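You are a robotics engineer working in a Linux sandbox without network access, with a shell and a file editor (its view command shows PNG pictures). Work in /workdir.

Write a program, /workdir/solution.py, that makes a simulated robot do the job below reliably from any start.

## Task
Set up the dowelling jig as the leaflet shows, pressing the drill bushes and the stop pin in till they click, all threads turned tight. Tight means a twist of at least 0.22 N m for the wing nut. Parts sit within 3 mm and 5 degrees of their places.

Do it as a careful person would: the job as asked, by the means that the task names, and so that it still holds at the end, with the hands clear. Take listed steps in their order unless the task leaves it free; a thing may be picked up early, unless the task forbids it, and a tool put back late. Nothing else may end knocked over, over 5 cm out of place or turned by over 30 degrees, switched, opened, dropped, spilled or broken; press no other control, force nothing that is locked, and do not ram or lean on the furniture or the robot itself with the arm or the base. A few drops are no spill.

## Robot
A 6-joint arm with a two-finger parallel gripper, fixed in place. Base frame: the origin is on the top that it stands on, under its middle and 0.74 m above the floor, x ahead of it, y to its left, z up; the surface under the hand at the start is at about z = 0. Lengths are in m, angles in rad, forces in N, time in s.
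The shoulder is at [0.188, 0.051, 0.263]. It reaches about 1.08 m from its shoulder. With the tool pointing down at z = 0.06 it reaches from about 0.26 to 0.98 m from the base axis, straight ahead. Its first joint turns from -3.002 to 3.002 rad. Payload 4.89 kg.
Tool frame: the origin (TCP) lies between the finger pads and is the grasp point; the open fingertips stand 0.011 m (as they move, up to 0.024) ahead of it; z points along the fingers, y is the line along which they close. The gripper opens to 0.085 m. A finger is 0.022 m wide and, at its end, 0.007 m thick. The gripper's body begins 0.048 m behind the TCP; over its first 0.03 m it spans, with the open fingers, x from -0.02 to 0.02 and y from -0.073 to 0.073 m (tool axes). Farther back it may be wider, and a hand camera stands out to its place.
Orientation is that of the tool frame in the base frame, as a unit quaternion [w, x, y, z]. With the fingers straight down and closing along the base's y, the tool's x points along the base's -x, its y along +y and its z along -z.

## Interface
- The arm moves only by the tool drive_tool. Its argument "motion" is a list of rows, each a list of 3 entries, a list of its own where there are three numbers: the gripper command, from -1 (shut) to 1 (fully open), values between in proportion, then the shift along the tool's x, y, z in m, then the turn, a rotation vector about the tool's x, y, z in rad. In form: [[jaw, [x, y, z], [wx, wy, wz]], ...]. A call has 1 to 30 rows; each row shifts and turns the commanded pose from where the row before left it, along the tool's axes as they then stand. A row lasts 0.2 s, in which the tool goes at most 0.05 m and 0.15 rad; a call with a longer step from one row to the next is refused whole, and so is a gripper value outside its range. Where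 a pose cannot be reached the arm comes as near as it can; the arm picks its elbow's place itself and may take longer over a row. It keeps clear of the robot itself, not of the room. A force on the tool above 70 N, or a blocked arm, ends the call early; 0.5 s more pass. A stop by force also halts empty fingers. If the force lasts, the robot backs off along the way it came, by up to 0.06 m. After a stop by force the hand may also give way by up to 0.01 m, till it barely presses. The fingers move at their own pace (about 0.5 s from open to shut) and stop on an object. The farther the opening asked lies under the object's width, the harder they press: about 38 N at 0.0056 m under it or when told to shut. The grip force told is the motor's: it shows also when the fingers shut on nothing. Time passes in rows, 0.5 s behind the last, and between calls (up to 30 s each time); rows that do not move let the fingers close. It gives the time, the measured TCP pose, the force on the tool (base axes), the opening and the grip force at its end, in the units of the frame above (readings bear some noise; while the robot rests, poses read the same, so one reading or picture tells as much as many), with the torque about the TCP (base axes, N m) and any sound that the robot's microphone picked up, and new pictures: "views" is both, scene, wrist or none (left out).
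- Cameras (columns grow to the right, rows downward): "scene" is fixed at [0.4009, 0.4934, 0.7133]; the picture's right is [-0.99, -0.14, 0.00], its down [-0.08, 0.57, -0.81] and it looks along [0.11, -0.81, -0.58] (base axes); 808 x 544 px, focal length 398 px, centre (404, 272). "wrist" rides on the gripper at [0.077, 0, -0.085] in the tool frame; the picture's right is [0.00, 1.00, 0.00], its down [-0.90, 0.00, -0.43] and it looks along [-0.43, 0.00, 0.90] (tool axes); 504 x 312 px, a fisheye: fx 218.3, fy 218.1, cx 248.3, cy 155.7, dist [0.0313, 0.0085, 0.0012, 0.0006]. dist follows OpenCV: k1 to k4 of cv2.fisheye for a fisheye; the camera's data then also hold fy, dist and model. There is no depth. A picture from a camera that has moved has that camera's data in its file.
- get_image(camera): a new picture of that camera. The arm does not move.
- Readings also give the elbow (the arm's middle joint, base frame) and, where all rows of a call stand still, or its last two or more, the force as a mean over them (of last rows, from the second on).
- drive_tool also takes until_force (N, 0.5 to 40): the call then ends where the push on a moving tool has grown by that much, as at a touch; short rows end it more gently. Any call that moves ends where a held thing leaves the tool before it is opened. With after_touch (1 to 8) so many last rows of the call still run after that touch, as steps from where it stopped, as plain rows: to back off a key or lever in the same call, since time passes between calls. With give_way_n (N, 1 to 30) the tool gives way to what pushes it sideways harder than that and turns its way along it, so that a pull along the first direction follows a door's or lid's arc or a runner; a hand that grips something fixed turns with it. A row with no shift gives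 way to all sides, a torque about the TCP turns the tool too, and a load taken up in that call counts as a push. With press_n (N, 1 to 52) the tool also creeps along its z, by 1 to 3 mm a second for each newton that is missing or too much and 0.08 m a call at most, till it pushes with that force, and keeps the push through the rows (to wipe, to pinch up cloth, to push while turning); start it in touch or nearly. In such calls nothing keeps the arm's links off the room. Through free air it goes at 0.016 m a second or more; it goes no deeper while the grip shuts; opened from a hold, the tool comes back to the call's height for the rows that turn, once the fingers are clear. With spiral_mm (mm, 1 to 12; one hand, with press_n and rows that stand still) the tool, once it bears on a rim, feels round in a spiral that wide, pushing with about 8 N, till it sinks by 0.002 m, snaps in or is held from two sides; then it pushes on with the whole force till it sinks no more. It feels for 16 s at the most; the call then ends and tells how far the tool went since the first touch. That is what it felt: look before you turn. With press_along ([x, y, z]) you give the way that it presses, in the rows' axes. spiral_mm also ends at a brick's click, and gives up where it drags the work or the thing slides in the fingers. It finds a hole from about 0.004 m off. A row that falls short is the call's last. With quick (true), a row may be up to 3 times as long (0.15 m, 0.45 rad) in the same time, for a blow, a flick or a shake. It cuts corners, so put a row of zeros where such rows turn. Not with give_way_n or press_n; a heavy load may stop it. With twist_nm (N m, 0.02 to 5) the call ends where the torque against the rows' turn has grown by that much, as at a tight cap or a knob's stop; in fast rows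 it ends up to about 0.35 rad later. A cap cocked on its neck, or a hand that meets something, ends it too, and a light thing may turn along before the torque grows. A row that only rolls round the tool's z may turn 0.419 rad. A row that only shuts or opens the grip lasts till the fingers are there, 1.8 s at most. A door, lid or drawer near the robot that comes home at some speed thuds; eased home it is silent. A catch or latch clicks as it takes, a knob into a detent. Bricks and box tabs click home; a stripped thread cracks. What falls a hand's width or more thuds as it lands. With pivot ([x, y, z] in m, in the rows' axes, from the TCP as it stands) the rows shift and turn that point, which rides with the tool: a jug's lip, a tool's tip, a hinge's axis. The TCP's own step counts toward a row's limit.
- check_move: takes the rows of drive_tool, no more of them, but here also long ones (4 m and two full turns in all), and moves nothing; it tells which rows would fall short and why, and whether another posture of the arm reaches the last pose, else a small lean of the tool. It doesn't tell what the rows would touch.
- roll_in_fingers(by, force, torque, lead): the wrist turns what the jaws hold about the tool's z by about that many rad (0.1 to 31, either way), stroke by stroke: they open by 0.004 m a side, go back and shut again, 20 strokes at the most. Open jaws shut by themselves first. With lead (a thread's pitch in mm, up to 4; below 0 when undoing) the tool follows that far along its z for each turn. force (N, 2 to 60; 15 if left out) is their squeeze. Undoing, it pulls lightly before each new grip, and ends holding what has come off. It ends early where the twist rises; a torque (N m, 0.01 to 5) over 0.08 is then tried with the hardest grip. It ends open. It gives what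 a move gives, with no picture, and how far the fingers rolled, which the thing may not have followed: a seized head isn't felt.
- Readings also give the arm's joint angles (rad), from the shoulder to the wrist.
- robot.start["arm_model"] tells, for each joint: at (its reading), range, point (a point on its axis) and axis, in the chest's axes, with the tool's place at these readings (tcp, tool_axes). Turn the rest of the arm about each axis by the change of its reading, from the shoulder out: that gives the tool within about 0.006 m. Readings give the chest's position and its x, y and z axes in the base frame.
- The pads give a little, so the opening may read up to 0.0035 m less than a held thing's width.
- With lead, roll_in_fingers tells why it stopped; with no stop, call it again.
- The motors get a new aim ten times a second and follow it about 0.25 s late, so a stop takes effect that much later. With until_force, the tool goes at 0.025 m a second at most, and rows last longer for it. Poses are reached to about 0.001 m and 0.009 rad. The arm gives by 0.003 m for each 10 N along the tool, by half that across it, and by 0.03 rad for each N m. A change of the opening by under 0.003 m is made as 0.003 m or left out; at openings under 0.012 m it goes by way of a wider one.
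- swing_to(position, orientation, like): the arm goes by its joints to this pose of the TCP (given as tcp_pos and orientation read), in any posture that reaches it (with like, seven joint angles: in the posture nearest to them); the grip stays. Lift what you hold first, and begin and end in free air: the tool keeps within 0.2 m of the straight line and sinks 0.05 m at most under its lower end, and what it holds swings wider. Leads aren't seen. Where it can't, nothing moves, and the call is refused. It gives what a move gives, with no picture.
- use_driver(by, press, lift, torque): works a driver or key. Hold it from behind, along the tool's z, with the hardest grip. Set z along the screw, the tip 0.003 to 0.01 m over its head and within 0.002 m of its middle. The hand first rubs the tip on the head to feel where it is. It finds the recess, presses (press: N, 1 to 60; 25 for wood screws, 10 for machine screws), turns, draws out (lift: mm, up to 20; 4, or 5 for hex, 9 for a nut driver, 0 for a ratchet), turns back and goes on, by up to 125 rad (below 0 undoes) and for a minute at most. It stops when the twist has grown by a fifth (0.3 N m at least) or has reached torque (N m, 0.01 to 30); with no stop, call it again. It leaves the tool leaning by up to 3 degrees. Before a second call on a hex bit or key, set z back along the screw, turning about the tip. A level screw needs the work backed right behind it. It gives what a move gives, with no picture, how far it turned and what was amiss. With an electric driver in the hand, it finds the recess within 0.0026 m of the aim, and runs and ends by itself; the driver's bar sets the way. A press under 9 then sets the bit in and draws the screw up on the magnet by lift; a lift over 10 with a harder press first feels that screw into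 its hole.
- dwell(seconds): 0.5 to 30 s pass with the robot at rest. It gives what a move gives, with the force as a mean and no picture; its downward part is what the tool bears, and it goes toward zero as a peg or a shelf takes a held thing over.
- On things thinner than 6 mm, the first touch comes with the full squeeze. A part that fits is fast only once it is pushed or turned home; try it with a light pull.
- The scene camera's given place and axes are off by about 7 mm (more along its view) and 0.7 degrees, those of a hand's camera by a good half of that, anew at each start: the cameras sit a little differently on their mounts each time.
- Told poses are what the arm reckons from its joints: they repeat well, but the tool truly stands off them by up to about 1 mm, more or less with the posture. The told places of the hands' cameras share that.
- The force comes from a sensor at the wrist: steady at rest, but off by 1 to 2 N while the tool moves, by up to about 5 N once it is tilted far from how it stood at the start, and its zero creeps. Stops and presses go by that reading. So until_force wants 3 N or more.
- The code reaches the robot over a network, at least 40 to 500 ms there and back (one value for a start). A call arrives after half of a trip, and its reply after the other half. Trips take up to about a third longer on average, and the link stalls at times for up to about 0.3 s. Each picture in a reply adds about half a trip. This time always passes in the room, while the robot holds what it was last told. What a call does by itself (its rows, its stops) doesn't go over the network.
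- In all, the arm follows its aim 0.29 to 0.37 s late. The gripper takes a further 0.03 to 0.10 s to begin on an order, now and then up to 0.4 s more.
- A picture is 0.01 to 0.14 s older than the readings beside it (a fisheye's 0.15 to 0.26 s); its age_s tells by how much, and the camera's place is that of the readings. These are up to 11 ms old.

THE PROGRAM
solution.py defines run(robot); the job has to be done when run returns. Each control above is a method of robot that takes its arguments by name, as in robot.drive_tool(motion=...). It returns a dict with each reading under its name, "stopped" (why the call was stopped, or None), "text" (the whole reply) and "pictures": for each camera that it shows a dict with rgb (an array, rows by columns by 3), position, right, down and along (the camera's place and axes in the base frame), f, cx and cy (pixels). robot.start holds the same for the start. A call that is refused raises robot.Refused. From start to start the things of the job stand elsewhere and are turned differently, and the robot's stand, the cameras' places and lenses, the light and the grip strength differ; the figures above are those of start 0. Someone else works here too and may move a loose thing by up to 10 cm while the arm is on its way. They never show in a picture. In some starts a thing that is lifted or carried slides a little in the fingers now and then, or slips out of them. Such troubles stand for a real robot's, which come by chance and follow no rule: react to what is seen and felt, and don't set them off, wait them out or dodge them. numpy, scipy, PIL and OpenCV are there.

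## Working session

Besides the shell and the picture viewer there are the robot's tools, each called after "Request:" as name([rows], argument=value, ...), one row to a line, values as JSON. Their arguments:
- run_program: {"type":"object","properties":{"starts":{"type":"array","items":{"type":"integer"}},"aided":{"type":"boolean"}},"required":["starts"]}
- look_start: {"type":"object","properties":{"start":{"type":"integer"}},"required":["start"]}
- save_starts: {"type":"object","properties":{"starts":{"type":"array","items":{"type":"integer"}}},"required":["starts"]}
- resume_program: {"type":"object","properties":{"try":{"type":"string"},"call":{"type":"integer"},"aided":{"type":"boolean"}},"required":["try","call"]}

Start 0 reads:
time: 0.0
tcp_pos: [0.3691, -0.4211, 0.3176]
orientation: [0.0, 0.001, 1.0, 0.001]
contact_force: [0.0, 0.0, 0.0]
ft_torque: [0.0, 0.0, 0.0]
width: 0.0852
grip_force: 0.1
joint angles: [-1.197, 0.08, 0.0, 1.819, 1.899, 1.571, -1.194]
elbow: [0.079, -0.0291, 0.687]
chest position: [-0.0003, -0.0001, 0.2629]
chest axes: [[1.0, 0.0, 0.0], [0.0, 1.0, 0.0], [0.0, 0.0, 1.0]]
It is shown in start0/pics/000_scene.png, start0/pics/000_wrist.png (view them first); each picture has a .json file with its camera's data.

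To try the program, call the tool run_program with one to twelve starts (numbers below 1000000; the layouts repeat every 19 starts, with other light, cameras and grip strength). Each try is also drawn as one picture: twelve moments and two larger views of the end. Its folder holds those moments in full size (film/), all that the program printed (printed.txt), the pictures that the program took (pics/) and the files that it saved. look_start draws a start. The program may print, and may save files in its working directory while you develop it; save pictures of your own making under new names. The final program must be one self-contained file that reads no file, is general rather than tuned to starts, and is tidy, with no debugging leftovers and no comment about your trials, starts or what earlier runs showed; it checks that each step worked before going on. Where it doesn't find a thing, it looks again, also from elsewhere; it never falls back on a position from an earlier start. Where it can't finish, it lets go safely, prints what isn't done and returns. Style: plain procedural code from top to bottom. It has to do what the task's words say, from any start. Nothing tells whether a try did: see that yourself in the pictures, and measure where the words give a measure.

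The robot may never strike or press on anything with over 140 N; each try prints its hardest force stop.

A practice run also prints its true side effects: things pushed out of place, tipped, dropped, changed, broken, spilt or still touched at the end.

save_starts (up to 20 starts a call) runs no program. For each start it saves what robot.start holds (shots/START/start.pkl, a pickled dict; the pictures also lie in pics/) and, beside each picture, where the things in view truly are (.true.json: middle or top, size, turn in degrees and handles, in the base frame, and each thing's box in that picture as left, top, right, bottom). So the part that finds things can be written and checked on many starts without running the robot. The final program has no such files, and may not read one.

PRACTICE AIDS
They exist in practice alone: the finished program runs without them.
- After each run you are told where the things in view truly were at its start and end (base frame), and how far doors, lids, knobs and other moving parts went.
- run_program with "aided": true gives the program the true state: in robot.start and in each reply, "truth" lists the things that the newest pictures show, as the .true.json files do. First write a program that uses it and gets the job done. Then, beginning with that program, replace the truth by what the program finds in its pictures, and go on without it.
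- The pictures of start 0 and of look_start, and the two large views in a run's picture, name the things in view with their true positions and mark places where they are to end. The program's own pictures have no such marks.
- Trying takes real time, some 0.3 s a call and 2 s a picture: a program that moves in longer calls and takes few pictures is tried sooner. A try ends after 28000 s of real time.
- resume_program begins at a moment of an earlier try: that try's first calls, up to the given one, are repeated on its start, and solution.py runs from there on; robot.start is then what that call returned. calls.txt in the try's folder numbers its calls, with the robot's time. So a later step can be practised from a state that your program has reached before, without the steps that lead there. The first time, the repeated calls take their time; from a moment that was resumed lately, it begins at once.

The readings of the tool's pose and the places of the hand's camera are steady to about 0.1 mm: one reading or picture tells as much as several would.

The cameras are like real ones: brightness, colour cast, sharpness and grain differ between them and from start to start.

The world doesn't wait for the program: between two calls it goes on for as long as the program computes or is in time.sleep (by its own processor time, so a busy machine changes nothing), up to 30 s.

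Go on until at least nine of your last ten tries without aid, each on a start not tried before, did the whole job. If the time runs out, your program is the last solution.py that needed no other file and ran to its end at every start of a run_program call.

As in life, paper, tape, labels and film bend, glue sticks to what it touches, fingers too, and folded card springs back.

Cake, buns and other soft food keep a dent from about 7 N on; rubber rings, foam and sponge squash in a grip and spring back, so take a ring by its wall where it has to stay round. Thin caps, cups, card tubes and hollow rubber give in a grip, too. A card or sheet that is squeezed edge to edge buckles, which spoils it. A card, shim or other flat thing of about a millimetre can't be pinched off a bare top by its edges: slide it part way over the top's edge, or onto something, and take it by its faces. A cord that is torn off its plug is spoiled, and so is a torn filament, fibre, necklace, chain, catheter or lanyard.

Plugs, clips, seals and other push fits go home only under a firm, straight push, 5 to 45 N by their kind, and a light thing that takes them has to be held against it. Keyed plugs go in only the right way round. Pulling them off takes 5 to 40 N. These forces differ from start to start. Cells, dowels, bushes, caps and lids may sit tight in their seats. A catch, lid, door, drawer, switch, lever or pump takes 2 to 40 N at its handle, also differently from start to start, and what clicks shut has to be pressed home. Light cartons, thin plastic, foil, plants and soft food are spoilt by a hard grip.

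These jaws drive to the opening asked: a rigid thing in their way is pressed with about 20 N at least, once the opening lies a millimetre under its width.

```bash
cd /workdir; ls -laR . | head -50; cat start0/pics/*.json; nproc; python3 -c "import cv2, scipy, numpy, sys; print(cv2.__version__, scipy.__version__, numpy.__version__, sys.version)"
```

```text
.:
total 16
drwxr-xr-x  4 agent agent 4096 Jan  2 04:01 .
drwxr-xr-x 22 root  root  4096 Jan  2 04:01 ..
drwxr-xr-x  2 agent agent 4096 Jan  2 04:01 pics
drwxr-xr-x  3 agent agent 4096 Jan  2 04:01 start0

./pics:
total 8
drwxr-xr-x 2 agent agent 4096 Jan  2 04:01 .
drwxr-xr-x 4 agent agent 4096 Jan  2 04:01 ..

./start0:
total 12
drwxr-xr-x 3 agent agent 4096 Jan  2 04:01 .
drwxr-xr-x 4 agent agent 4096 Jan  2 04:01 ..
drwxr-xr-x 2 agent agent 4096 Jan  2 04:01 pics

./start0/pics:
total 896
drwxr-xr-x 2 agent agent   4096 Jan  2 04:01 .
drwxr-xr-x 3 agent agent   4096 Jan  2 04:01 ..
-rw-r--r-- 1 agent agent    198 Jan  1  1970 000_scene.json
-rw-r--r-- 1 agent agent 649797 Jan  1  1970 000_scene.png
-rw-r--r-- 1 agent agent    269 Jan  1  1970 000_wrist.json
-rw-r--r-- 1 agent agent 248334 Jan  1  1970 000_wrist.png
{"position": [0.4009, 0.4934, 0.7133], "right": [-0.9904, -0.1383, 0.0], "down": [-0.0801, 0.5738, -0.815], "along": [0.1127, -0.8072, -0.5794], "f": 398.0, "cx": 404.0, "cy": 272.0, "age_s": 0.113}{"position": [0.2925, -0.4203, 0.4027], "right": [0.0007, 1.0, 0.002], "down": [0.9037, -0.0015, 0.4281], "along": [0.4281, 0.0015, -0.9037], "f": 218.3, "cx": 248.3, "cy": 155.7, "fy": 218.1, "dist": [0.0313, 0.0085, 0.0012, 0.0006], "model": "fisheye", "age_s": 0.22}2
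4.12.0 1.16.1 2.3.5 3.13.15 (main, Aug  5 2026, 12:25:43) [GCC 15.3.0]
```

View /workdir/start0/pics/000_scene.png

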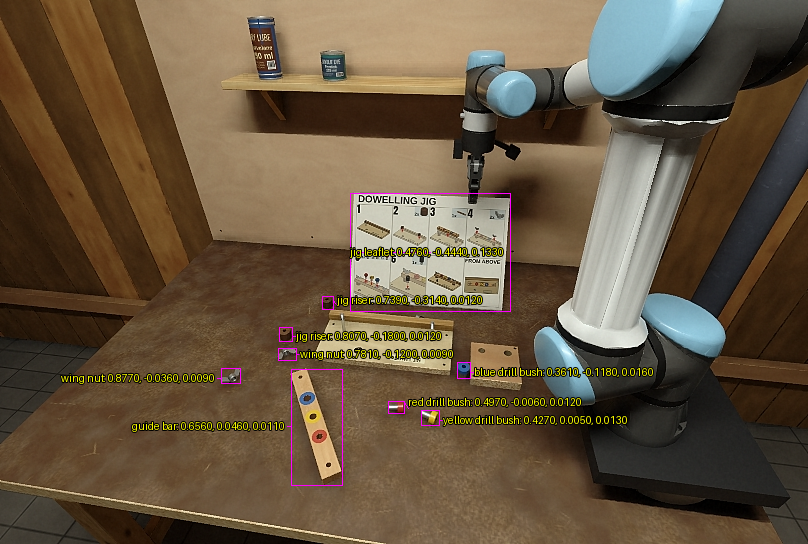

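View /workdir/start0/pics/000_wrist.png

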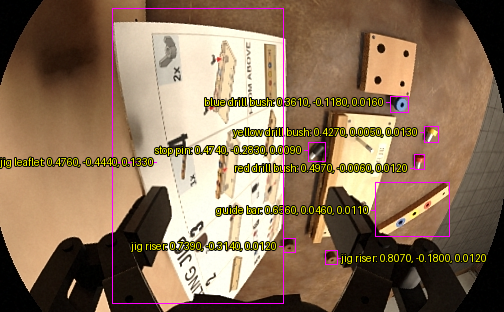

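Request:
save_starts(starts=[0,1,2,3,4,5,6,7,8,9,10,11,12,13,14,15,16,17,18])

```text
shots/0: start.pkl, pics/000_scene.true.json, pics/000_wrist.true.json
shots/1: start.pkl, pics/000_scene.true.json, pics/000_wrist.true.json
shots/2: start.pkl, pics/000_scene.true.json, pics/000_wrist.true.json
shots/3: start.pkl, pics/000_scene.true.json, pics/000_wrist.true.json
shots/4: start.pkl, pics/000_scene.true.json, pics/000_wrist.true.json
shots/5: start.pkl, pics/000_scene.true.json, pics/000_wrist.true.json
shots/6: start.pkl, pics/000_scene.true.json, pics/000_wrist.true.json
shots/7: start.pkl, pics/000_scene.true.json, pics/000_wrist.true.json
shots/8: start.pkl, pics/000_scene.true.json, pics/000_wrist.true.json
shots/9: start.pkl, pics/000_scene.true.json, pics/000_wrist.true.json
shots/10: start.pkl, pics/000_scene.true.json, pics/000_wrist.true.json
shots/11: start.pkl, pics/000_scene.true.json, pics/000_wrist.true.json
shots/12: start.pkl, pics/000_scene.true.json, pics/000_wrist.true.json
shots/13: start.pkl, pics/000_scene.true.json, pics/000_wrist.true.json
shots/14: start.pkl, pics/000_scene.true.json, pics/000_wrist.true.json
shots/15: start.pkl, pics/000_scene.true.json, pics/000_wrist.true.json
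shots/16: start.pkl, pics/000_scene.true.json, pics/000_wrist.true.json
shots/17: start.pkl, pics/000_scene.true.json, pics/000_wrist.true.json
shots/18: start.pkl, pics/000_scene.true.json, pics/000_wrist.true.json
```

Request:
look_start(start=1)

```text
time: 0.0
tcp_pos: [0.2304, -0.3693, 0.3797]
orientation: [0.0, 0.0, 1.0, 0.0]
contact_force: [0.0, 0.0, 0.0]
ft_torque: [0.0, 0.0, 0.0]
width: 0.0851
grip_force: 0.0
joint angles: [-1.475, -0.248, 0.0, 1.955, 1.707, 1.571, -1.475]
elbow: [0.0569, 0.104, 0.6749]
chest position: [-0.0, -0.0, 0.2631]
chest axes: [[1.0, 0.0004, 0.0], [-0.0004, 1.0, 0.0], [0.0, 0.0, 1.0]]
pictures: runs/002_start1/pics/000_scene.png, runs/002_start1/pics/000_wrist.png
```

```bash
cd /workdir; ls -R shots/0 runs; cat shots/0/pics/000_scene.true.json; echo; cat shots/0/pics/000_wrist.true.json; python3 -c "
import pickle
d=pickle.load(open('shots/0/start.pkl','rb'))
for k,v in d.items():
    if k!='pictures': print(k,':',v)
for k,v in d['pictures'].items():
    print(k,{a:(b if a!='rgb' else b.shape) for a,b in v.items()})
"
```

```text
runs:
002_start1

runs/002_start1:
pics

runs/002_start1/pics:
000_scene.json
000_scene.png
000_wrist.json
000_wrist.png

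shots/0:
pics
start.pkl

shots/0/pics:
000_scene.json
000_scene.png
000_scene.true.json
000_wrist.json
000_wrist.png
000_wrist.true.json
{"time_s": 0.0, "things": [{"name": "jig riser", "centre": [0.739, -0.314, 0.012], "size": [0.028, 0.028, 0.024], "yaw": 135.0, "tilt": 0, "foot_top_z": [0.0, 0.024], "box": [322, 296, 333, 309]}, {"name": "jig riser", "centre": [0.807, -0.18, 0.012], "size": [0.028, 0.028, 0.024], "yaw": 9.0, "tilt": 0, "foot_top_z": [0.0, 0.024], "box": [279, 327, 292, 341]}, {"name": "guide bar", "centre": [0.656, 0.046, 0.011], "size": [0.26, 0.036, 0.022], "yaw": -57.0, "tilt": 0, "foot_top_z": [0.0, 0.022], "box": [291, 369, 342, 485]}, {"name": "red drill bush", "centre": [0.497, -0.006, 0.012], "size": [0.024, 0.024, 0.032], "yaw": 10.0, "tilt": 90, "foot_top_z": [0.0, 0.024], "box": [388, 401, 404, 413]}, {"name": "yellow drill bush", "centre": [0.427, 0.005, 0.013], "size": [0.026, 0.026, 0.032], "yaw": -18.0, "tilt": 90, "foot_top_z": [0.0, 0.026], "box": [421, 410, 439, 425]}, {"name": "blue drill bush", "centre": [0.361, -0.118, 0.016], "size": [0.028, 0.028, 0.032], "yaw": 166.0, "tilt": 0, "foot_top_z": [0.0, 0.032], "box": [457, 362, 470, 378]}, {"name": "stop pin", "centre": [0.474, -0.283, 0.009], "size": [0.018, 0.018, 0.038], "yaw": -37.0, "tilt": 90, "foot_top_z": [0.0, 0.018]}, {"name": "wing nut", "centre": [0.877, -0.036, 0.009], "size": [0.042, 0.018, 0.022], "yaw": 55.0, "tilt": 90, "foot_top_z": [0.0, 0.018], "box": [221, 368, 240, 383]}, {"name": "wing nut", "centre": [0.781, -0.12, 0.009], "size": [0.042, 0.018, 0.022], "yaw": -139.0, "tilt": 90, "foot_top_z": [0.0, 0.018], "box": [278, 348, 296, 360]}, {"name": "jig leaflet", "centre": [0.476, -0.444, 0.133], "size": [0.42, 0.193, 0.265], "yaw": -177.0, "tilt": 0, "foot_top_z":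 [0.0, 0.265], "box": [350, 193, 510, 311]}]}
{"time_s": 0.0, "things": [{"name": "jig riser", "centre": [0.739, -0.314, 0.012], "size": [0.028, 0.028, 0.024], "yaw": 135.0, "tilt": 0, "foot_top_z": [0.0, 0.024], "box": [283, 238, 295, 252]}, {"name": "jig riser", "centre": [0.807, -0.18, 0.012], "size": [0.028, 0.028, 0.024], "yaw": 9.0, "tilt": 0, "foot_top_z": [0.0, 0.024], "box": [325, 250, 337, 264]}, {"name": "guide bar", "centre": [0.656, 0.046, 0.011], "size": [0.26, 0.036, 0.022], "yaw": -57.0, "tilt": 0, "foot_top_z": [0.0, 0.022], "box": [375, 182, 449, 236]}, {"name": "red drill bush", "centre": [0.497, -0.006, 0.012], "size": [0.024, 0.024, 0.032], "yaw": 10.0, "tilt": 90, "foot_top_z": [0.0, 0.024], "box": [414, 154, 424, 169]}, {"name": "yellow drill bush", "centre": [0.427, 0.005, 0.013], "size": [0.026, 0.026, 0.032], "yaw": -18.0, "tilt": 90, "foot_top_z": [0.0, 0.026], "box": [424, 126, 438, 142]}, {"name": "blue drill bush", "centre": [0.361, -0.118, 0.016], "size": [0.028, 0.028, 0.032], "yaw": 166.0, "tilt": 0, "foot_top_z": [0.0, 0.032], "box": [390, 96, 408, 112]}, {"name": "stop pin", "centre": [0.474, -0.283, 0.009], "size": [0.018, 0.018, 0.038], "yaw": -37.0, "tilt": 90, "foot_top_z": [0.0, 0.018], "box": [308, 142, 325, 161]}, {"name": "wing nut", "centre": [0.877, -0.036, 0.009], "size": [0.042, 0.018, 0.022], "yaw": 55.0, "tilt": 90, "foot_top_z": [0.0, 0.018]}, {"name": "wing nut", "centre": [0.781, -0.12, 0.009], "size": [0.042, 0.018, 0.022], "yaw": -139.0, "tilt": 90, "foot_top_z": [0.0, 0.018]}, {"name": "jig leaflet", "centre": [0.476, -0.444, 0.133], "size": [0.42, 0.193, 0.265], "yaw": -177.0, "tilt": 0, "foot_top_z": [0.0, 0.265], "box": [112, 8, 283, 303]}]}stopped : None
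text : time: 0.0
tcp_pos: [0.3691, -0.4211, 0.3176]
orientation: [0.0, 0.001, 1.0, 0.001]
contact_force: [0.0, 0.0, 0.0]
ft_torque: [0.0, 0.0, 0.0]
width: 0.0852
grip_force: 0.1
joint angles: [-1.197, 0.08, 0.0, 1.819, 1.899, 1.571, -1.194]
elbow: [0.079, -0.0291, 0.687]
chest position: [-0.0003, -0.0001, 0.2629]
chest axes: [[1.0, 0.0, 0.0], [0.0, 1.0, 0.0], [0.0, 0.0, 1.0]]
time : 0.0
tcp_pos : [0.3691, -0.4211, 0.3176]
orientation : [0.0, 0.001, 1.0, 0.001]
contact_force : [0.0, 0.0, 0.0]
ft_torque : [0.0, 0.0, 0.0]
width : 0.0852
grip_force : 0.1
joint angles : [-1.197, 0.08, 0.0, 1.819, 1.899, 1.571, -1.194]
elbow : [0.079, -0.0291, 0.687]
chest position : [-0.0003, -0.0001, 0.2629]
chest axes : [[1.0, 0.0, 0.0], [0.0, 1.0, 0.0], [0.0, 0.0, 1.0]]
arm_model : {'at': [-1.19677, 0.08098, 0.0, 1.81881, 1.89857, 1.57115, -1.1945], 'range': [[-2.96706, 2.96706], [-1.65806, 1.95477], [0.0, 0.0], [0.03491, 2.86234], [-1.15192, 4.76475], [-2.96706, 2.96706], [-3.05433, 3.05433]], 'point': [[0.06, 0.0, 0.0], [0.1885, 0.0504, 0.0], [0.1885, 0.0504, 0.0], [0.0791, -0.0294, 0.4236], [0.2146, -0.3748, 0.297], [0.3328, -0.3284, 0.297], [0.3693, -0.4214, 0.1969]], 'axis': [[0.0, 0.0, 1.0], [0.9309, 0.3654, 0.0], [0.0, 0.0, 0.0], [0.9309, 0.3654, 0.0], [-0.9309, -0.3654, 0.0], [-0.3654, 0.9309, 0.0012], [-0.0008, 0.001, -1.0]], 'slides': [False, False, False, False, False, False, False], 'tcp': [0.3692, -0.4212, 0.0548], 'tool_axes': [[-1.0, 0.0022, 0.0008], [0.0022, 1.0, 0.001], [-0.0008, 0.001, -1.0]]}
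scene {'position': array([0.4009, 0.4934, 0.7133]), 'right': array([-0.9904, -0.1383,  0.    ]), 'down': array([-0.0801,  0.5738, -0.815 ]), 'along': array([ 0.1127, -0.8072, -0.5794]), 'f': 398.0, 'cx': 404.0, 'cy': 272.0, 'age_s': 0.113, 'rgb': (544, 808, 3)}
wrist {'position': array([ 0.2925, -0.4203,  0.4027]), 'right': array([7.e-04, 1.e+00, 2.e-03]), 'down': array([ 0.9037, -0.0015,  0.4281]), 'along': array([ 0.4281,  0.0015, -0.9037]), 'f': 218.3, 'cx': 248.3, 'cy': 155.7, 'fy': 218.1, 'dist': array([0.0313, 0.0085, 0.0012, 0.0006]), 'model': 'fisheye', 'age_s': 0.22, 'rgb': (312, 504, 3)}
```

View /workdir/runs/002_start1/pics/000_scene.png

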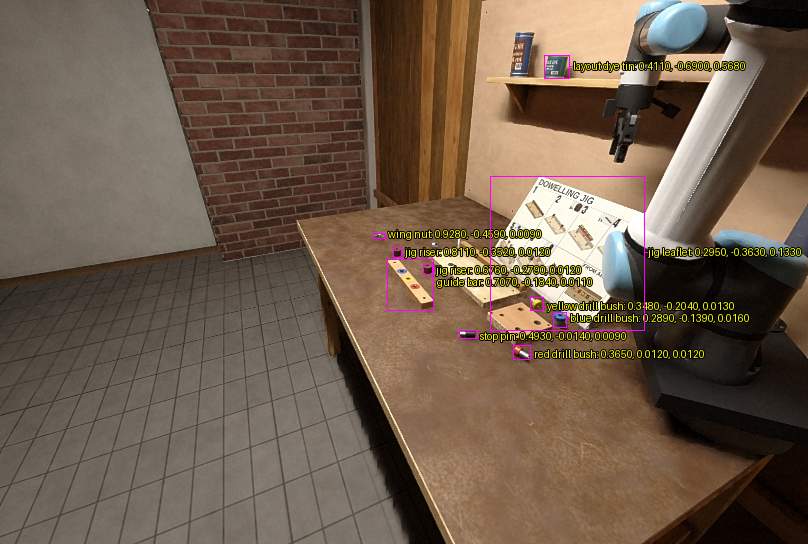

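```bash
cd /workdir; mkdir -p tmp; cat > tmp/mont.py <<'E'
import pickle, numpy as np, cv2, json
ims=[];ws=[]
for s in range(19):
    d=pickle.load(open(f'shots/{s}/start.pkl','rb'))
    im=d['pictures']['scene']['rgb'][:,:,::-1].copy()
    print(s,im.shape,d['pictures']['wrist']['rgb'].shape,d['tcp_pos'],d['orientation'],d['pictures']['scene']['position'],d['pictures']['scene']['f'],d['pictures']['wrist']['f'], d['pictures']['wrist']['position']-d['tcp_pos'],d['joint angles'])
    im=cv2.resize(im,(808,544))
    cv2.putText(im,str(s),(10,30),0,1,(0,255,0),2)
    ims.append(im)
    w=cv2.resize(d['pictures']['wrist']['rgb'][:,:,::-1].copy(),(504,312)); cv2.putText(w,str(s),(10,30),0,1,(0,255,0),2); ws.append(w)
ims.append(ims[0]*0); ws.append(ws[0]*0)
for k in range(5):
    cv2.imwrite(f'tmp/m{k}.png',np.vstack([np.hstack(ims[4*k:4*k+2]),np.hstack(ims[4*k+2:4*k+4])]))
cv2.imwrite('tmp/w.png',np.vstack([np.hstack(ws[4*k:4*k+4]) for k in range(5)]))
for s in range(19):
    T={}
    print('---',s)
    seen=[]
    for c in ('scene','wrist'):
        for t in json.load(open(f'shots/{s}/pics/000_{c}.true.json'))['things']:
            key=(t['name'],tuple(t.get('centre',[])))
            if key in seen: continue
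            seen.append(key)
            print('  ',{k:v for k,v in t.items() if k not in('box','foot_top_z')}.values())
E
python3 tmp/mont.py
```

```text
0 (544, 808, 3) (312, 504, 3) [0.3691, -0.4211, 0.3176] [0.0, 0.001, 1.0, 0.001] [0.4009 0.4934 0.7133] 398.0 218.3 [-0.0766  0.0008  0.0851] [-1.197, 0.08, 0.0, 1.819, 1.899, 1.571, -1.194]
1 (544, 808, 3) (312, 504, 3) [0.2304, -0.3693, 0.3797] [0.0, 0.0, 1.0, 0.0] [0.4025 0.6434 0.5539] 347.0 218.3 [-0.0768  0.0007  0.0848] [-1.475, -0.248, 0.0, 1.955, 1.707, 1.571, -1.475]
2 (544, 808, 3) (312, 504, 3) [0.2759, -0.3893, 0.3447] [0.0, 0.0, 1.0, 0.001] [ 0.3982 -0.4942  0.5526] 270.8 218.3 [-0.0768  0.0005  0.085 ] [-1.37, -0.129, 0.0, 1.951, 1.819, 1.571, -1.37]
3 (544, 808, 3) (312, 504, 3) [0.5797, -0.0052, 0.3125] [0.001, 0.0, 1.0, 0.0] [0.4037 0.6436 0.5546] 367.6 218.3 [-0.0767  0.0008  0.0848] [-0.271, 0.077, 0.0, 1.838, 1.916, 1.571, -0.271]
4 (544, 808, 3) (312, 504, 3) [0.5348, -0.0053, 0.2704] [0.0, 0.0, 1.0, -0.001] [ 0.0561 -0.4994  0.5526] 355.6 218.3 [-0.0768  0.0008  0.0848] [-0.297, 0.012, 0.0, 2.025, 2.037, 1.573, -0.297]
5 (544, 808, 3) (312, 504, 3) [0.392, -0.3848, 0.3278] [0.0, 0.0, 1.0, -0.002] [0.4007 0.4939 0.7126] 375.0 218.3 [-0.0767  0.0011  0.0848] [-1.126, 0.037, 0.0, 1.84, 1.88, 1.571, -1.124]
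6 (544, 808, 3) (312, 504, 3) [0.4388, -0.4656, 0.3502] [0.0, 0.0, 1.0, 0.0] [ 0.396  -0.6473  0.7116] 297.6 218.3 [-0.0768  0.0008  0.0845] [-1.112, 0.244, 0.0, 1.539, 1.785, 1.571, -1.11]
7 (544, 808, 3) (312, 504, 3) [0.4064, -0.4155, 0.37] [0.0, -0.001, 1.0, 0.001] [ 0.0532 -0.6441  0.5534] 338.9 218.3 [-0.0768  0.0004  0.0846] [-1.126, 0.093, 0.0, 1.667, 1.759, 1.571, -1.127]
8 (544, 808, 3) (312, 504, 3) [0.5663, 0.1369, 0.3619] [0.0, 0.001, 1.0, 0.0] [ 0.3981 -0.646   0.7197] 300.0 218.3 [-0.0766  0.0008  0.085 ] [0.007, 0.058, 0.0, 1.728, 1.784, 1.571, 0.007]
9 (544, 808, 3) (312, 504, 3) [0.4447, 0.2461, 0.3448] [-0.002, 0.0, 1.0, 0.0] [0.0519 0.4939 0.5529] 370.0 218.3 [-0.0767  0.0006  0.085 ] [0.271, -0.099, 0.0, 1.925, 1.822, 1.569, 0.271]
10 (544, 808, 3) (312, 504, 3) [0.4234, 0.2139, 0.2907] [0.0, 0.0, 1.0, 0.0] [ 0.2258 -0.4977  0.5527] 281.4 218.3 [-0.0768  0.0007  0.0848] [0.209, -0.147, 0.0, 2.112, 1.965, 1.571, 0.208]
11 (544, 808, 3) (312, 504, 3) [0.3944, -0.3931, 0.3556] [0.0, -0.001, 1.0, 0.0] [ 0.0556 -0.4973  0.5527] 351.7 218.3 [-0.0769  0.0008  0.0845] [-1.129, 0.038, 0.0, 1.765, 1.803, 1.571, -1.129]
12 (544, 808, 3) (312, 504, 3) [0.5266, -0.0252, 0.351] [0.001, -0.001, 1.0, -0.002] [ 0.2263 -0.6475  0.5534] 374.2 218.3 [-0.0769  0.0007  0.0846] [-0.344, -0.079, 0.0, 1.89, 1.815, 1.573, -0.346]
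13 (544, 808, 3) (312, 504, 3) [0.6038, 0.1418, 0.2815] [-0.001, 0.001, 1.0, -0.001] [ 0.4011 -0.4948  0.5518] 316.8 218.3 [-0.0768  0.0009  0.085 ] [0.016, 0.206, 0.0, 1.773, 1.976, 1.573, 0.016]
14 (544, 808, 3) (312, 504, 3) [0.5971, -0.2277, 0.3405] [0.0, 0.0, 1.0, 0.0] [0.2232 0.4935 0.5542] 321.2 218.3 [-0.0768  0.0008  0.0845] [-0.632, 0.208, 0.0, 1.611, 1.82, 1.571, -0.632]
15 (544, 808, 3) (312, 504, 3) [0.3472, -0.4656, 0.3662] [0.0, 0.0, 1.0, 0.0] [0.4007 0.6424 0.555 ] 364.7 218.3 [-0.0768  0.0006  0.0847] [-1.265, 0.11, 0.0, 1.66, 1.768, 1.571, -1.265]
16 (544, 808, 3) (312, 504, 3) [0.3894, -0.2828, 0.2913] [0.0, 0.0, 1.0, 0.0] [0.4017 0.4936 0.7132] 307.5 218.3 [-0.0768  0.0008  0.0849] [-1.023, -0.113, 0.0, 2.082, 1.969, 1.571, -1.023]
17 (544, 808, 3) (312, 504, 3) [0.3422, -0.4171, 0.3109] [0.0, -0.001, 1.0, 0.0] [ 0.0544 -0.6488  0.5513] 282.9 218.3 [-0.0768  0.0006  0.0845] [-1.246, 0.04, 0.0, 1.881, 1.922, 1.571, -1.246]
18 (544, 808, 3) (312, 504, 3) [0.3723, -0.3309, 0.2995] [0.0, 0.0, 1.0, 0.0] [ 0.0533 -0.4958  0.5518] 345.8 218.3 [-0.0767  0.0009  0.0847] [-1.114, -0.07, 0.0, 2.021, 1.951, 1.571, -1.114]
--- 0
   dict_values(['jig riser', [0.739, -0.314, 0.012], [0.028, 0.028, 0.024], 135.0, 0])
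   dict_values(['jig riser', [0.807, -0.18, 0.012], [0.028, 0.028, 0.024], 9.0, 0])
   dict_values(['guide bar', [0.656, 0.046, 0.011], [0.26, 0.036, 0.022], -57.0, 0])
   dict_values(['red drill bush', [0.497, -0.006, 0.012], [0.024, 0.024, 0.032], 10.0, 90])
   dict_values(['yellow drill bush', [0.427, 0.005, 0.013], [0.026, 0.026, 0.032], -18.0, 90])
   dict_values(['blue drill bush', [0.361, -0.118, 0.016], [0.028, 0.028, 0.032], 166.0, 0])
   dict_values(['stop pin', [0.474, -0.283, 0.009], [0.018, 0.018, 0.038], -37.0, 90])
   dict_values(['wing nut', [0.877, -0.036, 0.009], [0.042, 0.018, 0.022], 55.0, 90])
   dict_values(['wing nut', [0.781, -0.12, 0.009], [0.042, 0.018, 0.022], -139.0, 90])
   dict_values(['jig leaflet', [0.476, -0.444, 0.133], [0.42, 0.193, 0.265], -177.0, 0])
--- 1
   dict_values(['jig riser', [0.811, -0.352, 0.012], [0.028, 0.028, 0.024], 19.0, 0])
   dict_values(['jig riser', [0.676, -0.279, 0.012], [0.028, 0.028, 0.024], -152.0, 0])
   dict_values(['guide bar', [0.707, -0.184, 0.011], [0.26, 0.036, 0.022], -46.0, 0])
   dict_values(['red drill bush', [0.365, 0.012, 0.012], [0.024, 0.024, 0.032], 153.0, 90])
   dict_values(['yellow drill bush', [0.348, -0.204, 0.013], [0.026, 0.026, 0.032], -52.0, 90])
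   dict_values(['blue drill bush', [0.289, -0.139, 0.016], [0.028, 0.028, 0.032], -154.0, 0])
   dict_values(['stop pin', [0.493, -0.014, 0.009], [0.018, 0.018, 0.038], 19.0, 90])
   dict_values(['wing nut', [0.928, -0.459, 0.009], [0.042, 0.018, 0.022], -172.0, 90])
   dict_values(['wing nut', [0.707, -0.462, 0.009], [0.042, 0.018, 0.022], -68.0, 90])
   dict_values(['jig leaflet', [0.295, -0.363, 0.133], [0.42, 0.193, 0.265], 132.0, 0])
   dict_values(['layout dye tin', [0.411, -0.69, 0.568], [0.059, 0.059, 0.06], 137.0, 0])
--- 2
   dict_values(['jig riser', [0.526, -0.132, 0.012], [0.028, 0.028, 0.024], 171.0, 0])
   dict_values(['jig riser', [0.848, -0.272, 0.012], [0.028, 0.028, 0.024], 69.0, 0])
   dict_values(['guide bar', [0.729, -0.159, 0.011], [0.26, 0.036, 0.022], 114.0, 0])
   dict_values(['red drill bush', [0.171, -0.211, 0.012], [0.024, 0.024, 0.032], 71.0, 90])
   dict_values(['yellow drill bush', [0.332, -0.353, 0.013], [0.026, 0.026, 0.032], -103.0, 90])
   dict_values(['blue drill bush', [0.458, -0.376, 0.016], [0.028, 0.028, 0.032], 59.0, 0])
   dict_values(['stop pin', [0.248, -0.33, 0.009], [0.018, 0.018, 0.038], -80.0, 90])
   dict_values(['wing nut', [0.761, -0.319, 0.009], [0.042, 0.018, 0.022], -156.0, 90])
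   dict_values(['wing nut', [0.901, -0.216, 0.009], [0.042, 0.018, 0.022], -38.0, 90])
   dict_values(['jig leaflet', [0.444, -0.552, 0.133], [0.42, 0.193, 0.265], 176.0, 0])
--- 3
   dict_values(['jig riser', [0.665, -0.533, 0.012], [0.028, 0.028, 0.024], 26.0, 0])
   dict_values(['jig riser', [0.708, -0.484, 0.012], [0.028, 0.028, 0.024], 11.0, 0])
   dict_values(['guide bar', [0.708, -0.161, 0.011], [0.26, 0.036, 0.022], -64.0, 0])
   dict_values(['red drill bush', [0.302, -0.195, 0.012], [0.024, 0.024, 0.032], 61.0, 90])
   dict_values(['yellow drill bush', [0.565, -0.026, 0.013], [0.026, 0.026, 0.032], 174.0, 90])
   dict_values(['blue drill bush', [0.526, 0.02, 0.016], [0.028, 0.028, 0.032], -32.0, 0])
   dict_values(['stop pin', [0.491, -0.418, 0.009], [0.018, 0.018, 0.038], -176.0, 90])
   dict_values(['wing nut', [0.865, -0.558, 0.009], [0.042, 0.018, 0.022], -93.0, 90])
   dict_values(['wing nut', [0.857, -0.339, 0.009], [0.042, 0.018, 0.022], 98.0, 90])
--- 4
   dict_values(['jig riser', [0.78, -0.33, 0.012], [0.028, 0.028, 0.024], 32.0, 0])
   dict_values(['jig riser', [0.947, -0.365, 0.012], [0.028, 0.028, 0.024], 61.0, 0])
   dict_values(['guide bar', [0.528, -0.169, 0.011], [0.26, 0.036, 0.022], 0.0, 0])
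   dict_values(['red drill bush', [0.362, -0.381, 0.012], [0.024, 0.024, 0.032], 10.0, 90])
   dict_values(['yellow drill bush', [0.382, -0.025, 0.013], [0.026, 0.026, 0.032], -160.0, 90])
   dict_values(['blue drill bush', [0.498, -0.042, 0.016], [0.028, 0.028, 0.032], 159.0, 0])
   dict_values(['stop pin', [0.207, -0.255, 0.009], [0.018, 0.018, 0.038], 76.0, 90])
   dict_values(['wing nut', [0.87, -0.157, 0.009], [0.042, 0.018, 0.022], 48.0, 90])
   dict_values(['wing nut', [0.581, -0.054, 0.009], [0.042, 0.018, 0.022], 142.0, 90])
--- 5
   dict_values(['jig riser', [0.781, -0.44, 0.012], [0.028, 0.028, 0.024], 4.0, 0])
   dict_values(['jig riser', [0.565, -0.025, 0.012], [0.028, 0.028, 0.024], -138.0, 0])
   dict_values(['guide bar', [0.596, -0.148, 0.011], [0.26, 0.036, 0.022], -4.0, 0])
   dict_values(['red drill bush', [0.503, -0.062, 0.012], [0.024, 0.024, 0.032], -69.0, 90])
   dict_values(['yellow drill bush', [0.437, -0.388, 0.013], [0.026, 0.026, 0.032], -118.0, 90])
   dict_values(['blue drill bush', [0.369, -0.204, 0.016], [0.028, 0.028, 0.032], 76.0, 0])
   dict_values(['stop pin', [0.363, -0.321, 0.009], [0.018, 0.018, 0.038], -97.0, 90])
   dict_values(['wing nut', [0.552, -0.392, 0.009], [0.042, 0.018, 0.022], 34.0, 90])
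   dict_values(['wing nut', [0.753, -0.049, 0.009], [0.042, 0.018, 0.022], 73.0, 90])
   dict_values(['jig leaflet', [0.605, -0.592, 0.133], [0.42, 0.193, 0.265], -176.0, 0])
--- 6
   dict_values(['jig riser', [0.192, -0.83, 0.012], [0.028, 0.028, 0.024], 175.0, 0])
   dict_values(['jig riser', [0.13, -0.835, 0.012], [0.028, 0.028, 0.024], -64.0, 0])
   dict_values(['guide bar', [0.289, -0.6, 0.011], [0.26, 0.036, 0.022], -90.0, 0])
   dict_values(['red drill bush', [0.218, -0.218, 0.012], [0.024, 0.024, 0.032], 68.0, 90])
   dict_values(['yellow drill bush', [0.251, -0.581, 0.013], [0.026, 0.026, 0.032], -89.0, 90])
   dict_values(['blue drill bush', [0.379, -0.537, 0.016], [0.028, 0.028, 0.032], -62.0, 0])
   dict_values(['stop pin', [0.297, -0.314, 0.009], [0.018, 0.018, 0.038], -60.0, 90])
   dict_values(['wing nut', [0.152, -0.924, 0.009], [0.042, 0.018, 0.022], -29.0, 90])
   dict_values(['wing nut', [0.301, -0.798, 0.009], [0.042, 0.018, 0.022], 176.0, 90])
--- 7
   dict_values(['jig riser', [0.478, 0.055, 0.012], [0.028, 0.028, 0.024], -63.0, 0])
   dict_values(['jig riser', [0.297, -0.084, 0.012], [0.028, 0.028, 0.024], 52.0, 0])
   dict_values(['guide bar', [0.515, -0.185, 0.011], [0.26, 0.036, 0.022], -176.0, 0])
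   dict_values(['red drill bush', [0.719, -0.229, 0.012], [0.024, 0.024, 0.032], -66.0, 90])
   dict_values(['yellow drill bush', [0.792, 0.046, 0.013], [0.026, 0.026, 0.032], -149.0, 90])
   dict_values(['blue drill bush', [0.874, 0.042, 0.016], [0.028, 0.028, 0.032], -55.0, 0])
   dict_values(['stop pin', [0.941, -0.194, 0.009], [0.018, 0.018, 0.038], 27.0, 90])
   dict_values(['wing nut', [0.411, 0.055, 0.009], [0.042, 0.018, 0.022], -147.0, 90])
   dict_values(['wing nut', [0.368, -0.308, 0.009], [0.042, 0.018, 0.022], 113.0, 90])
--- 8
   dict_values(['jig riser', [0.394, 0.073, 0.012], [0.028, 0.028, 0.024], 168.0, 0])
   dict_values(['jig riser', [0.295, -0.212, 0.012], [0.028, 0.028, 0.024], 77.0, 0])
   dict_values(['guide bar', [0.439, -0.368, 0.011], [0.26, 0.036, 0.022], -81.0, 0])
   dict_values(['red drill bush', [0.683, -0.348, 0.012], [0.024, 0.024, 0.032], 19.0, 90])
   dict_values(['yellow drill bush', [0.792, -0.397, 0.02], [0.026, 0.026, 0.032], -178.0, 0])
   dict_values(['blue drill bush', [0.724, -0.556, 0.016], [0.028, 0.028, 0.032], -55.0, 0])
   dict_values(['stop pin', [0.746, -0.487, 0.009], [0.018, 0.018, 0.038], 45.0, 90])
   dict_values(['wing nut', [0.246, -0.117, 0.009], [0.042, 0.018, 0.022], 53.0, 90])
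   dict_values(['wing nut', [0.407, -0.009, 0.009], [0.042, 0.018, 0.022], -77.0, 90])
   dict_values(['layout dye tin', [0.721, 0.195, 0.568], [0.059, 0.059, 0.06], -43.0, 0])
   dict_values(['jig leaflet', [0.738, 0.027, 0.133], [0.42, 0.193, 0.265], -33.0, 0])
--- 9
   dict_values(['jig riser', [0.941, -0.01, 0.012], [0.028, 0.028, 0.024], 134.0, 0])
   dict_values(['jig riser', [0.786, -0.289, 0.012], [0.028, 0.028, 0.024], 94.0, 0])
   dict_values(['guide bar', [0.541, 0.033, 0.011], [0.26, 0.036, 0.022], 168.0, 0])
   dict_values(['red drill bush', [0.203, -0.12, 0.012], [0.024, 0.024, 0.032], -64.0, 90])
   dict_values(['yellow drill bush', [0.25, -0.3, 0.013], [0.026, 0.026, 0.032], 91.0, 90])
   dict_values(['blue drill bush', [0.42, -0.25, 0.016], [0.028, 0.028, 0.032], 158.0, 0])
   dict_values(['stop pin', [0.428, -0.087, 0.009], [0.018, 0.018, 0.038], 60.0, 90])
   dict_values(['wing nut', [0.814, -0.085, 0.009], [0.042, 0.018, 0.022], -123.0, 90])
--- 10
   dict_values(['jig riser', [0.49, -0.105, 0.012], [0.028, 0.028, 0.024], -108.0, 0])
   dict_values(['jig riser', [0.865, -0.106, 0.012], [0.028, 0.028, 0.024], -157.0, 0])
   dict_values(['guide bar', [0.577, -0.156, 0.011], [0.26, 0.036, 0.022], 0.0, 0])
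   dict_values(['red drill bush', [0.356, -0.42, 0.012], [0.024, 0.024, 0.032], -78.0, 90])
   dict_values(['yellow drill bush', [0.369, -0.076, 0.013], [0.026, 0.026, 0.032], -67.0, 90])
   dict_values(['blue drill bush', [0.54, -0.4, 0.016], [0.028, 0.028, 0.032], -33.0, 0])
   dict_values(['stop pin', [0.643, -0.091, 0.009], [0.018, 0.018, 0.038], 122.0, 90])
   dict_values(['wing nut', [0.93, -0.388, 0.009], [0.042, 0.018, 0.022], 123.0, 90])
   dict_values(['wing nut', [0.926, -0.277, 0.009], [0.042, 0.018, 0.022], -156.0, 90])
--- 11
   dict_values(['jig riser', [0.785, -0.136, 0.012], [0.028, 0.028, 0.024], -34.0, 0])
   dict_values(['jig riser', [0.849, -0.242, 0.012], [0.028, 0.028, 0.024], -24.0, 0])
   dict_values(['guide bar', [0.636, -0.035, 0.011], [0.26, 0.036, 0.022], -118.0, 0])
   dict_values(['red drill bush', [0.434, -0.125, 0.012], [0.024, 0.024, 0.032], -39.0, 90])
   dict_values(['yellow drill bush', [0.347, -0.133, 0.013], [0.026, 0.026, 0.032], -155.0, 90])
   dict_values(['blue drill bush', [0.209, -0.251, 0.016], [0.028, 0.028, 0.032], 21.0, 0])
   dict_values(['stop pin', [0.315, -0.367, 0.009], [0.018, 0.018, 0.038], -62.0, 90])
   dict_values(['wing nut', [0.578, -0.386, 0.009], [0.042, 0.018, 0.022], -82.0, 90])
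   dict_values(['wing nut', [0.957, -0.354, 0.009], [0.042, 0.018, 0.022], -118.0, 90])
   dict_values(['jig leaflet', [0.547, -0.556, 0.133], [0.42, 0.193, 0.265], 174.0, 0])
--- 12
   dict_values(['jig riser', [0.375, -0.068, 0.012], [0.028, 0.028, 0.024], 80.0, 0])
   dict_values(['jig riser', [0.406, -0.135, 0.012], [0.028, 0.028, 0.024], -69.0, 0])
   dict_values(['guide bar', [0.563, -0.542, 0.011], [0.26, 0.036, 0.022], 153.0, 0])
   dict_values(['red drill bush', [0.491, -0.366, 0.012], [0.024, 0.024, 0.032], 132.0, 90])
   dict_values(['yellow drill bush', [0.83, -0.441, 0.013], [0.026, 0.026, 0.032], -151.0, 90])
   dict_values(['blue drill bush', [0.791, -0.351, 0.016], [0.028, 0.028, 0.032], 85.0, 0])
   dict_values(['stop pin', [0.776, -0.6, 0.009], [0.018, 0.018, 0.038], 165.0, 90])
   dict_values(['wing nut', [0.34, -0.23, 0.009], [0.042, 0.018, 0.022], 85.0, 90])
   dict_values(['wing nut', [0.416, -0.245, 0.009], [0.042, 0.018, 0.022], 17.0, 90])
   dict_values(['jig leaflet', [0.706, -0.015, 0.133], [0.42, 0.193, 0.265], -34.0, 0])
   dict_values(['layout dye tin', [0.721, 0.125, 0.568], [0.059, 0.059, 0.06], -43.0, 0])
--- 13
   dict_values(['jig riser', [0.334, 0.104, 0.012], [0.028, 0.028, 0.024], -155.0, 0])
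   dict_values(['jig riser', [0.408, -0.162, 0.012], [0.028, 0.028, 0.024], -179.0, 0])
   dict_values(['guide bar', [0.486, -0.371, 0.011], [0.26, 0.036, 0.022], -50.0, 0])
   dict_values(['red drill bush', [0.647, -0.459, 0.012], [0.024, 0.024, 0.032], 36.0, 90])
   dict_values(['yellow drill bush', [0.648, -0.098, 0.013], [0.026, 0.026, 0.032], 77.0, 90])
   dict_values(['blue drill bush', [0.849, -0.318, 0.016], [0.028, 0.028, 0.032], 117.0, 0])
   dict_values(['stop pin', [0.751, -0.512, 0.009], [0.018, 0.018, 0.038], -70.0, 90])
   dict_values(['wing nut', [0.283, -0.264, 0.009], [0.042, 0.018, 0.022], -67.0, 90])
   dict_values(['wing nut', [0.483, 0.018, 0.009], [0.042, 0.018, 0.022], -78.0, 90])
   dict_values(['jig leaflet', [0.793, 0.008, 0.133], [0.42, 0.193, 0.265], -36.0, 0])
--- 14
   dict_values(['jig riser', [1.026, -0.184, 0.012], [0.028, 0.028, 0.024], 68.0, 0])
   dict_values(['jig riser', [0.861, -0.256, 0.012], [0.028, 0.028, 0.024], -137.0, 0])
   dict_values(['guide bar', [0.654, -0.007, 0.011], [0.26, 0.036, 0.022], -2.0, 0])
   dict_values(['red drill bush', [0.591, -0.096, 0.012], [0.024, 0.024, 0.032], -68.0, 90])
   dict_values(['yellow drill bush', [0.405, -0.437, 0.013], [0.026, 0.026, 0.032], -135.0, 90])
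   dict_values(['blue drill bush', [0.361, -0.349, 0.016], [0.028, 0.028, 0.032], -41.0, 0])
   dict_values(['stop pin', [0.482, -0.083, 0.009], [0.018, 0.018, 0.038], -99.0, 90])
   dict_values(['wing nut', [0.94, -0.291, 0.009], [0.042, 0.018, 0.022], 167.0, 90])
   dict_values(['wing nut', [0.629, -0.152, 0.009], [0.042, 0.018, 0.022], -169.0, 90])
   dict_values(['jig leaflet', [0.719, -0.49, 0.133], [0.42, 0.193, 0.265], -171.0, 0])
--- 15
   dict_values(['jig riser', [0.661, -0.386, 0.012], [0.028, 0.028, 0.024], -169.0, 0])
   dict_values(['jig riser', [0.922, -0.093, 0.012], [0.028, 0.028, 0.024], 39.0, 0])
   dict_values(['guide bar', [0.6, -0.077, 0.011], [0.26, 0.036, 0.022], 34.0, 0])
   dict_values(['red drill bush', [0.361, -0.382, 0.012], [0.024, 0.024, 0.032], 156.0, 90])
   dict_values(['yellow drill bush', [0.426, -0.243, 0.013], [0.026, 0.026, 0.032], 82.0, 90])
   dict_values(['blue drill bush', [0.435, -0.106, 0.016], [0.028, 0.028, 0.032], -2.0, 0])
   dict_values(['stop pin', [0.33, -0.134, 0.009], [0.018, 0.018, 0.038], 55.0, 90])
   dict_values(['wing nut', [0.829, -0.271, 0.009], [0.042, 0.018, 0.022], -179.0, 90])
   dict_values(['wing nut', [0.893, -0.212, 0.009], [0.042, 0.018, 0.022], -78.0, 90])
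   dict_values(['jig leaflet', [0.629, -0.589, 0.133], [0.42, 0.193, 0.265], -176.0, 0])
--- 16
   dict_values(['jig riser', [0.686, -0.264, 0.012], [0.028, 0.028, 0.024], -54.0, 0])
   dict_values(['jig riser', [0.981, -0.057, 0.012], [0.028, 0.028, 0.024], 129.0, 0])
   dict_values(['guide bar', [0.757, 0.079, 0.011], [0.26, 0.036, 0.022], -174.0, 0])
   dict_values(['red drill bush', [0.367, 0.054, 0.012], [0.024, 0.024, 0.032], -116.0, 90])
   dict_values(['yellow drill bush', [0.383, -0.303, 0.013], [0.026, 0.026, 0.032], -37.0, 90])
   dict_values(['blue drill bush', [0.44, 0.042, 0.016], [0.028, 0.028, 0.032], -61.0, 0])
   dict_values(['stop pin', [0.414, -0.147, 0.009], [0.018, 0.018, 0.038], -77.0, 90])
   dict_values(['wing nut', [1.036, -0.21, 0.009], [0.042, 0.018, 0.022], -72.0, 90])
   dict_values(['wing nut', [0.827, -0.068, 0.009], [0.042, 0.018, 0.022], 54.0, 90])
   dict_values(['jig leaflet', [0.686, -0.419, 0.133], [0.42, 0.193, 0.265], 177.0, 0])
--- 17
   dict_values(['jig riser', [0.394, -0.754, 0.012], [0.028, 0.028, 0.024], 169.0, 0])
   dict_values(['jig riser', [0.426, -0.812, 0.012], [0.028, 0.028, 0.024], 90.0, 0])
   dict_values(['guide bar', [0.353, -0.503, 0.011], [0.26, 0.036, 0.022], -44.0, 0])
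   dict_values(['red drill bush', [-0.057, -0.407, 0.012], [0.024, 0.024, 0.032], 59.0, 90])
   dict_values(['yellow drill bush', [0.342, -0.348, 0.013], [0.026, 0.026, 0.032], 49.0, 90])
   dict_values(['blue drill bush', [0.095, -0.233, 0.016], [0.028, 0.028, 0.032], -153.0, 0])
   dict_values(['stop pin', [0.127, -0.592, 0.009], [0.018, 0.018, 0.038], 104.0, 90])
   dict_values(['wing nut', [0.352, -0.421, 0.009], [0.042, 0.018, 0.022], -69.0, 90])
   dict_values(['wing nut', [0.488, -0.464, 0.009], [0.042, 0.018, 0.022], 159.0, 90])
--- 18
   dict_values(['jig riser', [0.656, -0.112, 0.012], [0.028, 0.028, 0.024], -81.0, 0])
   dict_values(['jig riser', [0.783, -0.124, 0.012], [0.028, 0.028, 0.024], -12.0, 0])
   dict_values(['guide bar', [0.545, 0.026, 0.011], [0.26, 0.036, 0.022], 93.0, 0])
   dict_values(['red drill bush', [0.476, -0.067, 0.012], [0.024, 0.024, 0.032], -93.0, 90])
   dict_values(['yellow drill bush', [0.4, -0.363, 0.013], [0.026, 0.026, 0.032], -57.0, 90])
   dict_values(['blue drill bush', [0.34, -0.422, 0.016], [0.028, 0.028, 0.032], -91.0, 0])
   dict_values(['stop pin', [0.404, -0.064, 0.009], [0.018, 0.018, 0.038], 33.0, 90])
   dict_values(['wing nut', [0.798, -0.291, 0.009], [0.042, 0.018, 0.022], -92.0, 90])
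   dict_values(['wing nut', [0.661, -0.332, 0.009], [0.042, 0.018, 0.022], 160.0, 90])
   dict_values(['jig leaflet', [0.599, -0.52, 0.133], [0.42, 0.193, 0.265], 173.0, 0])
```

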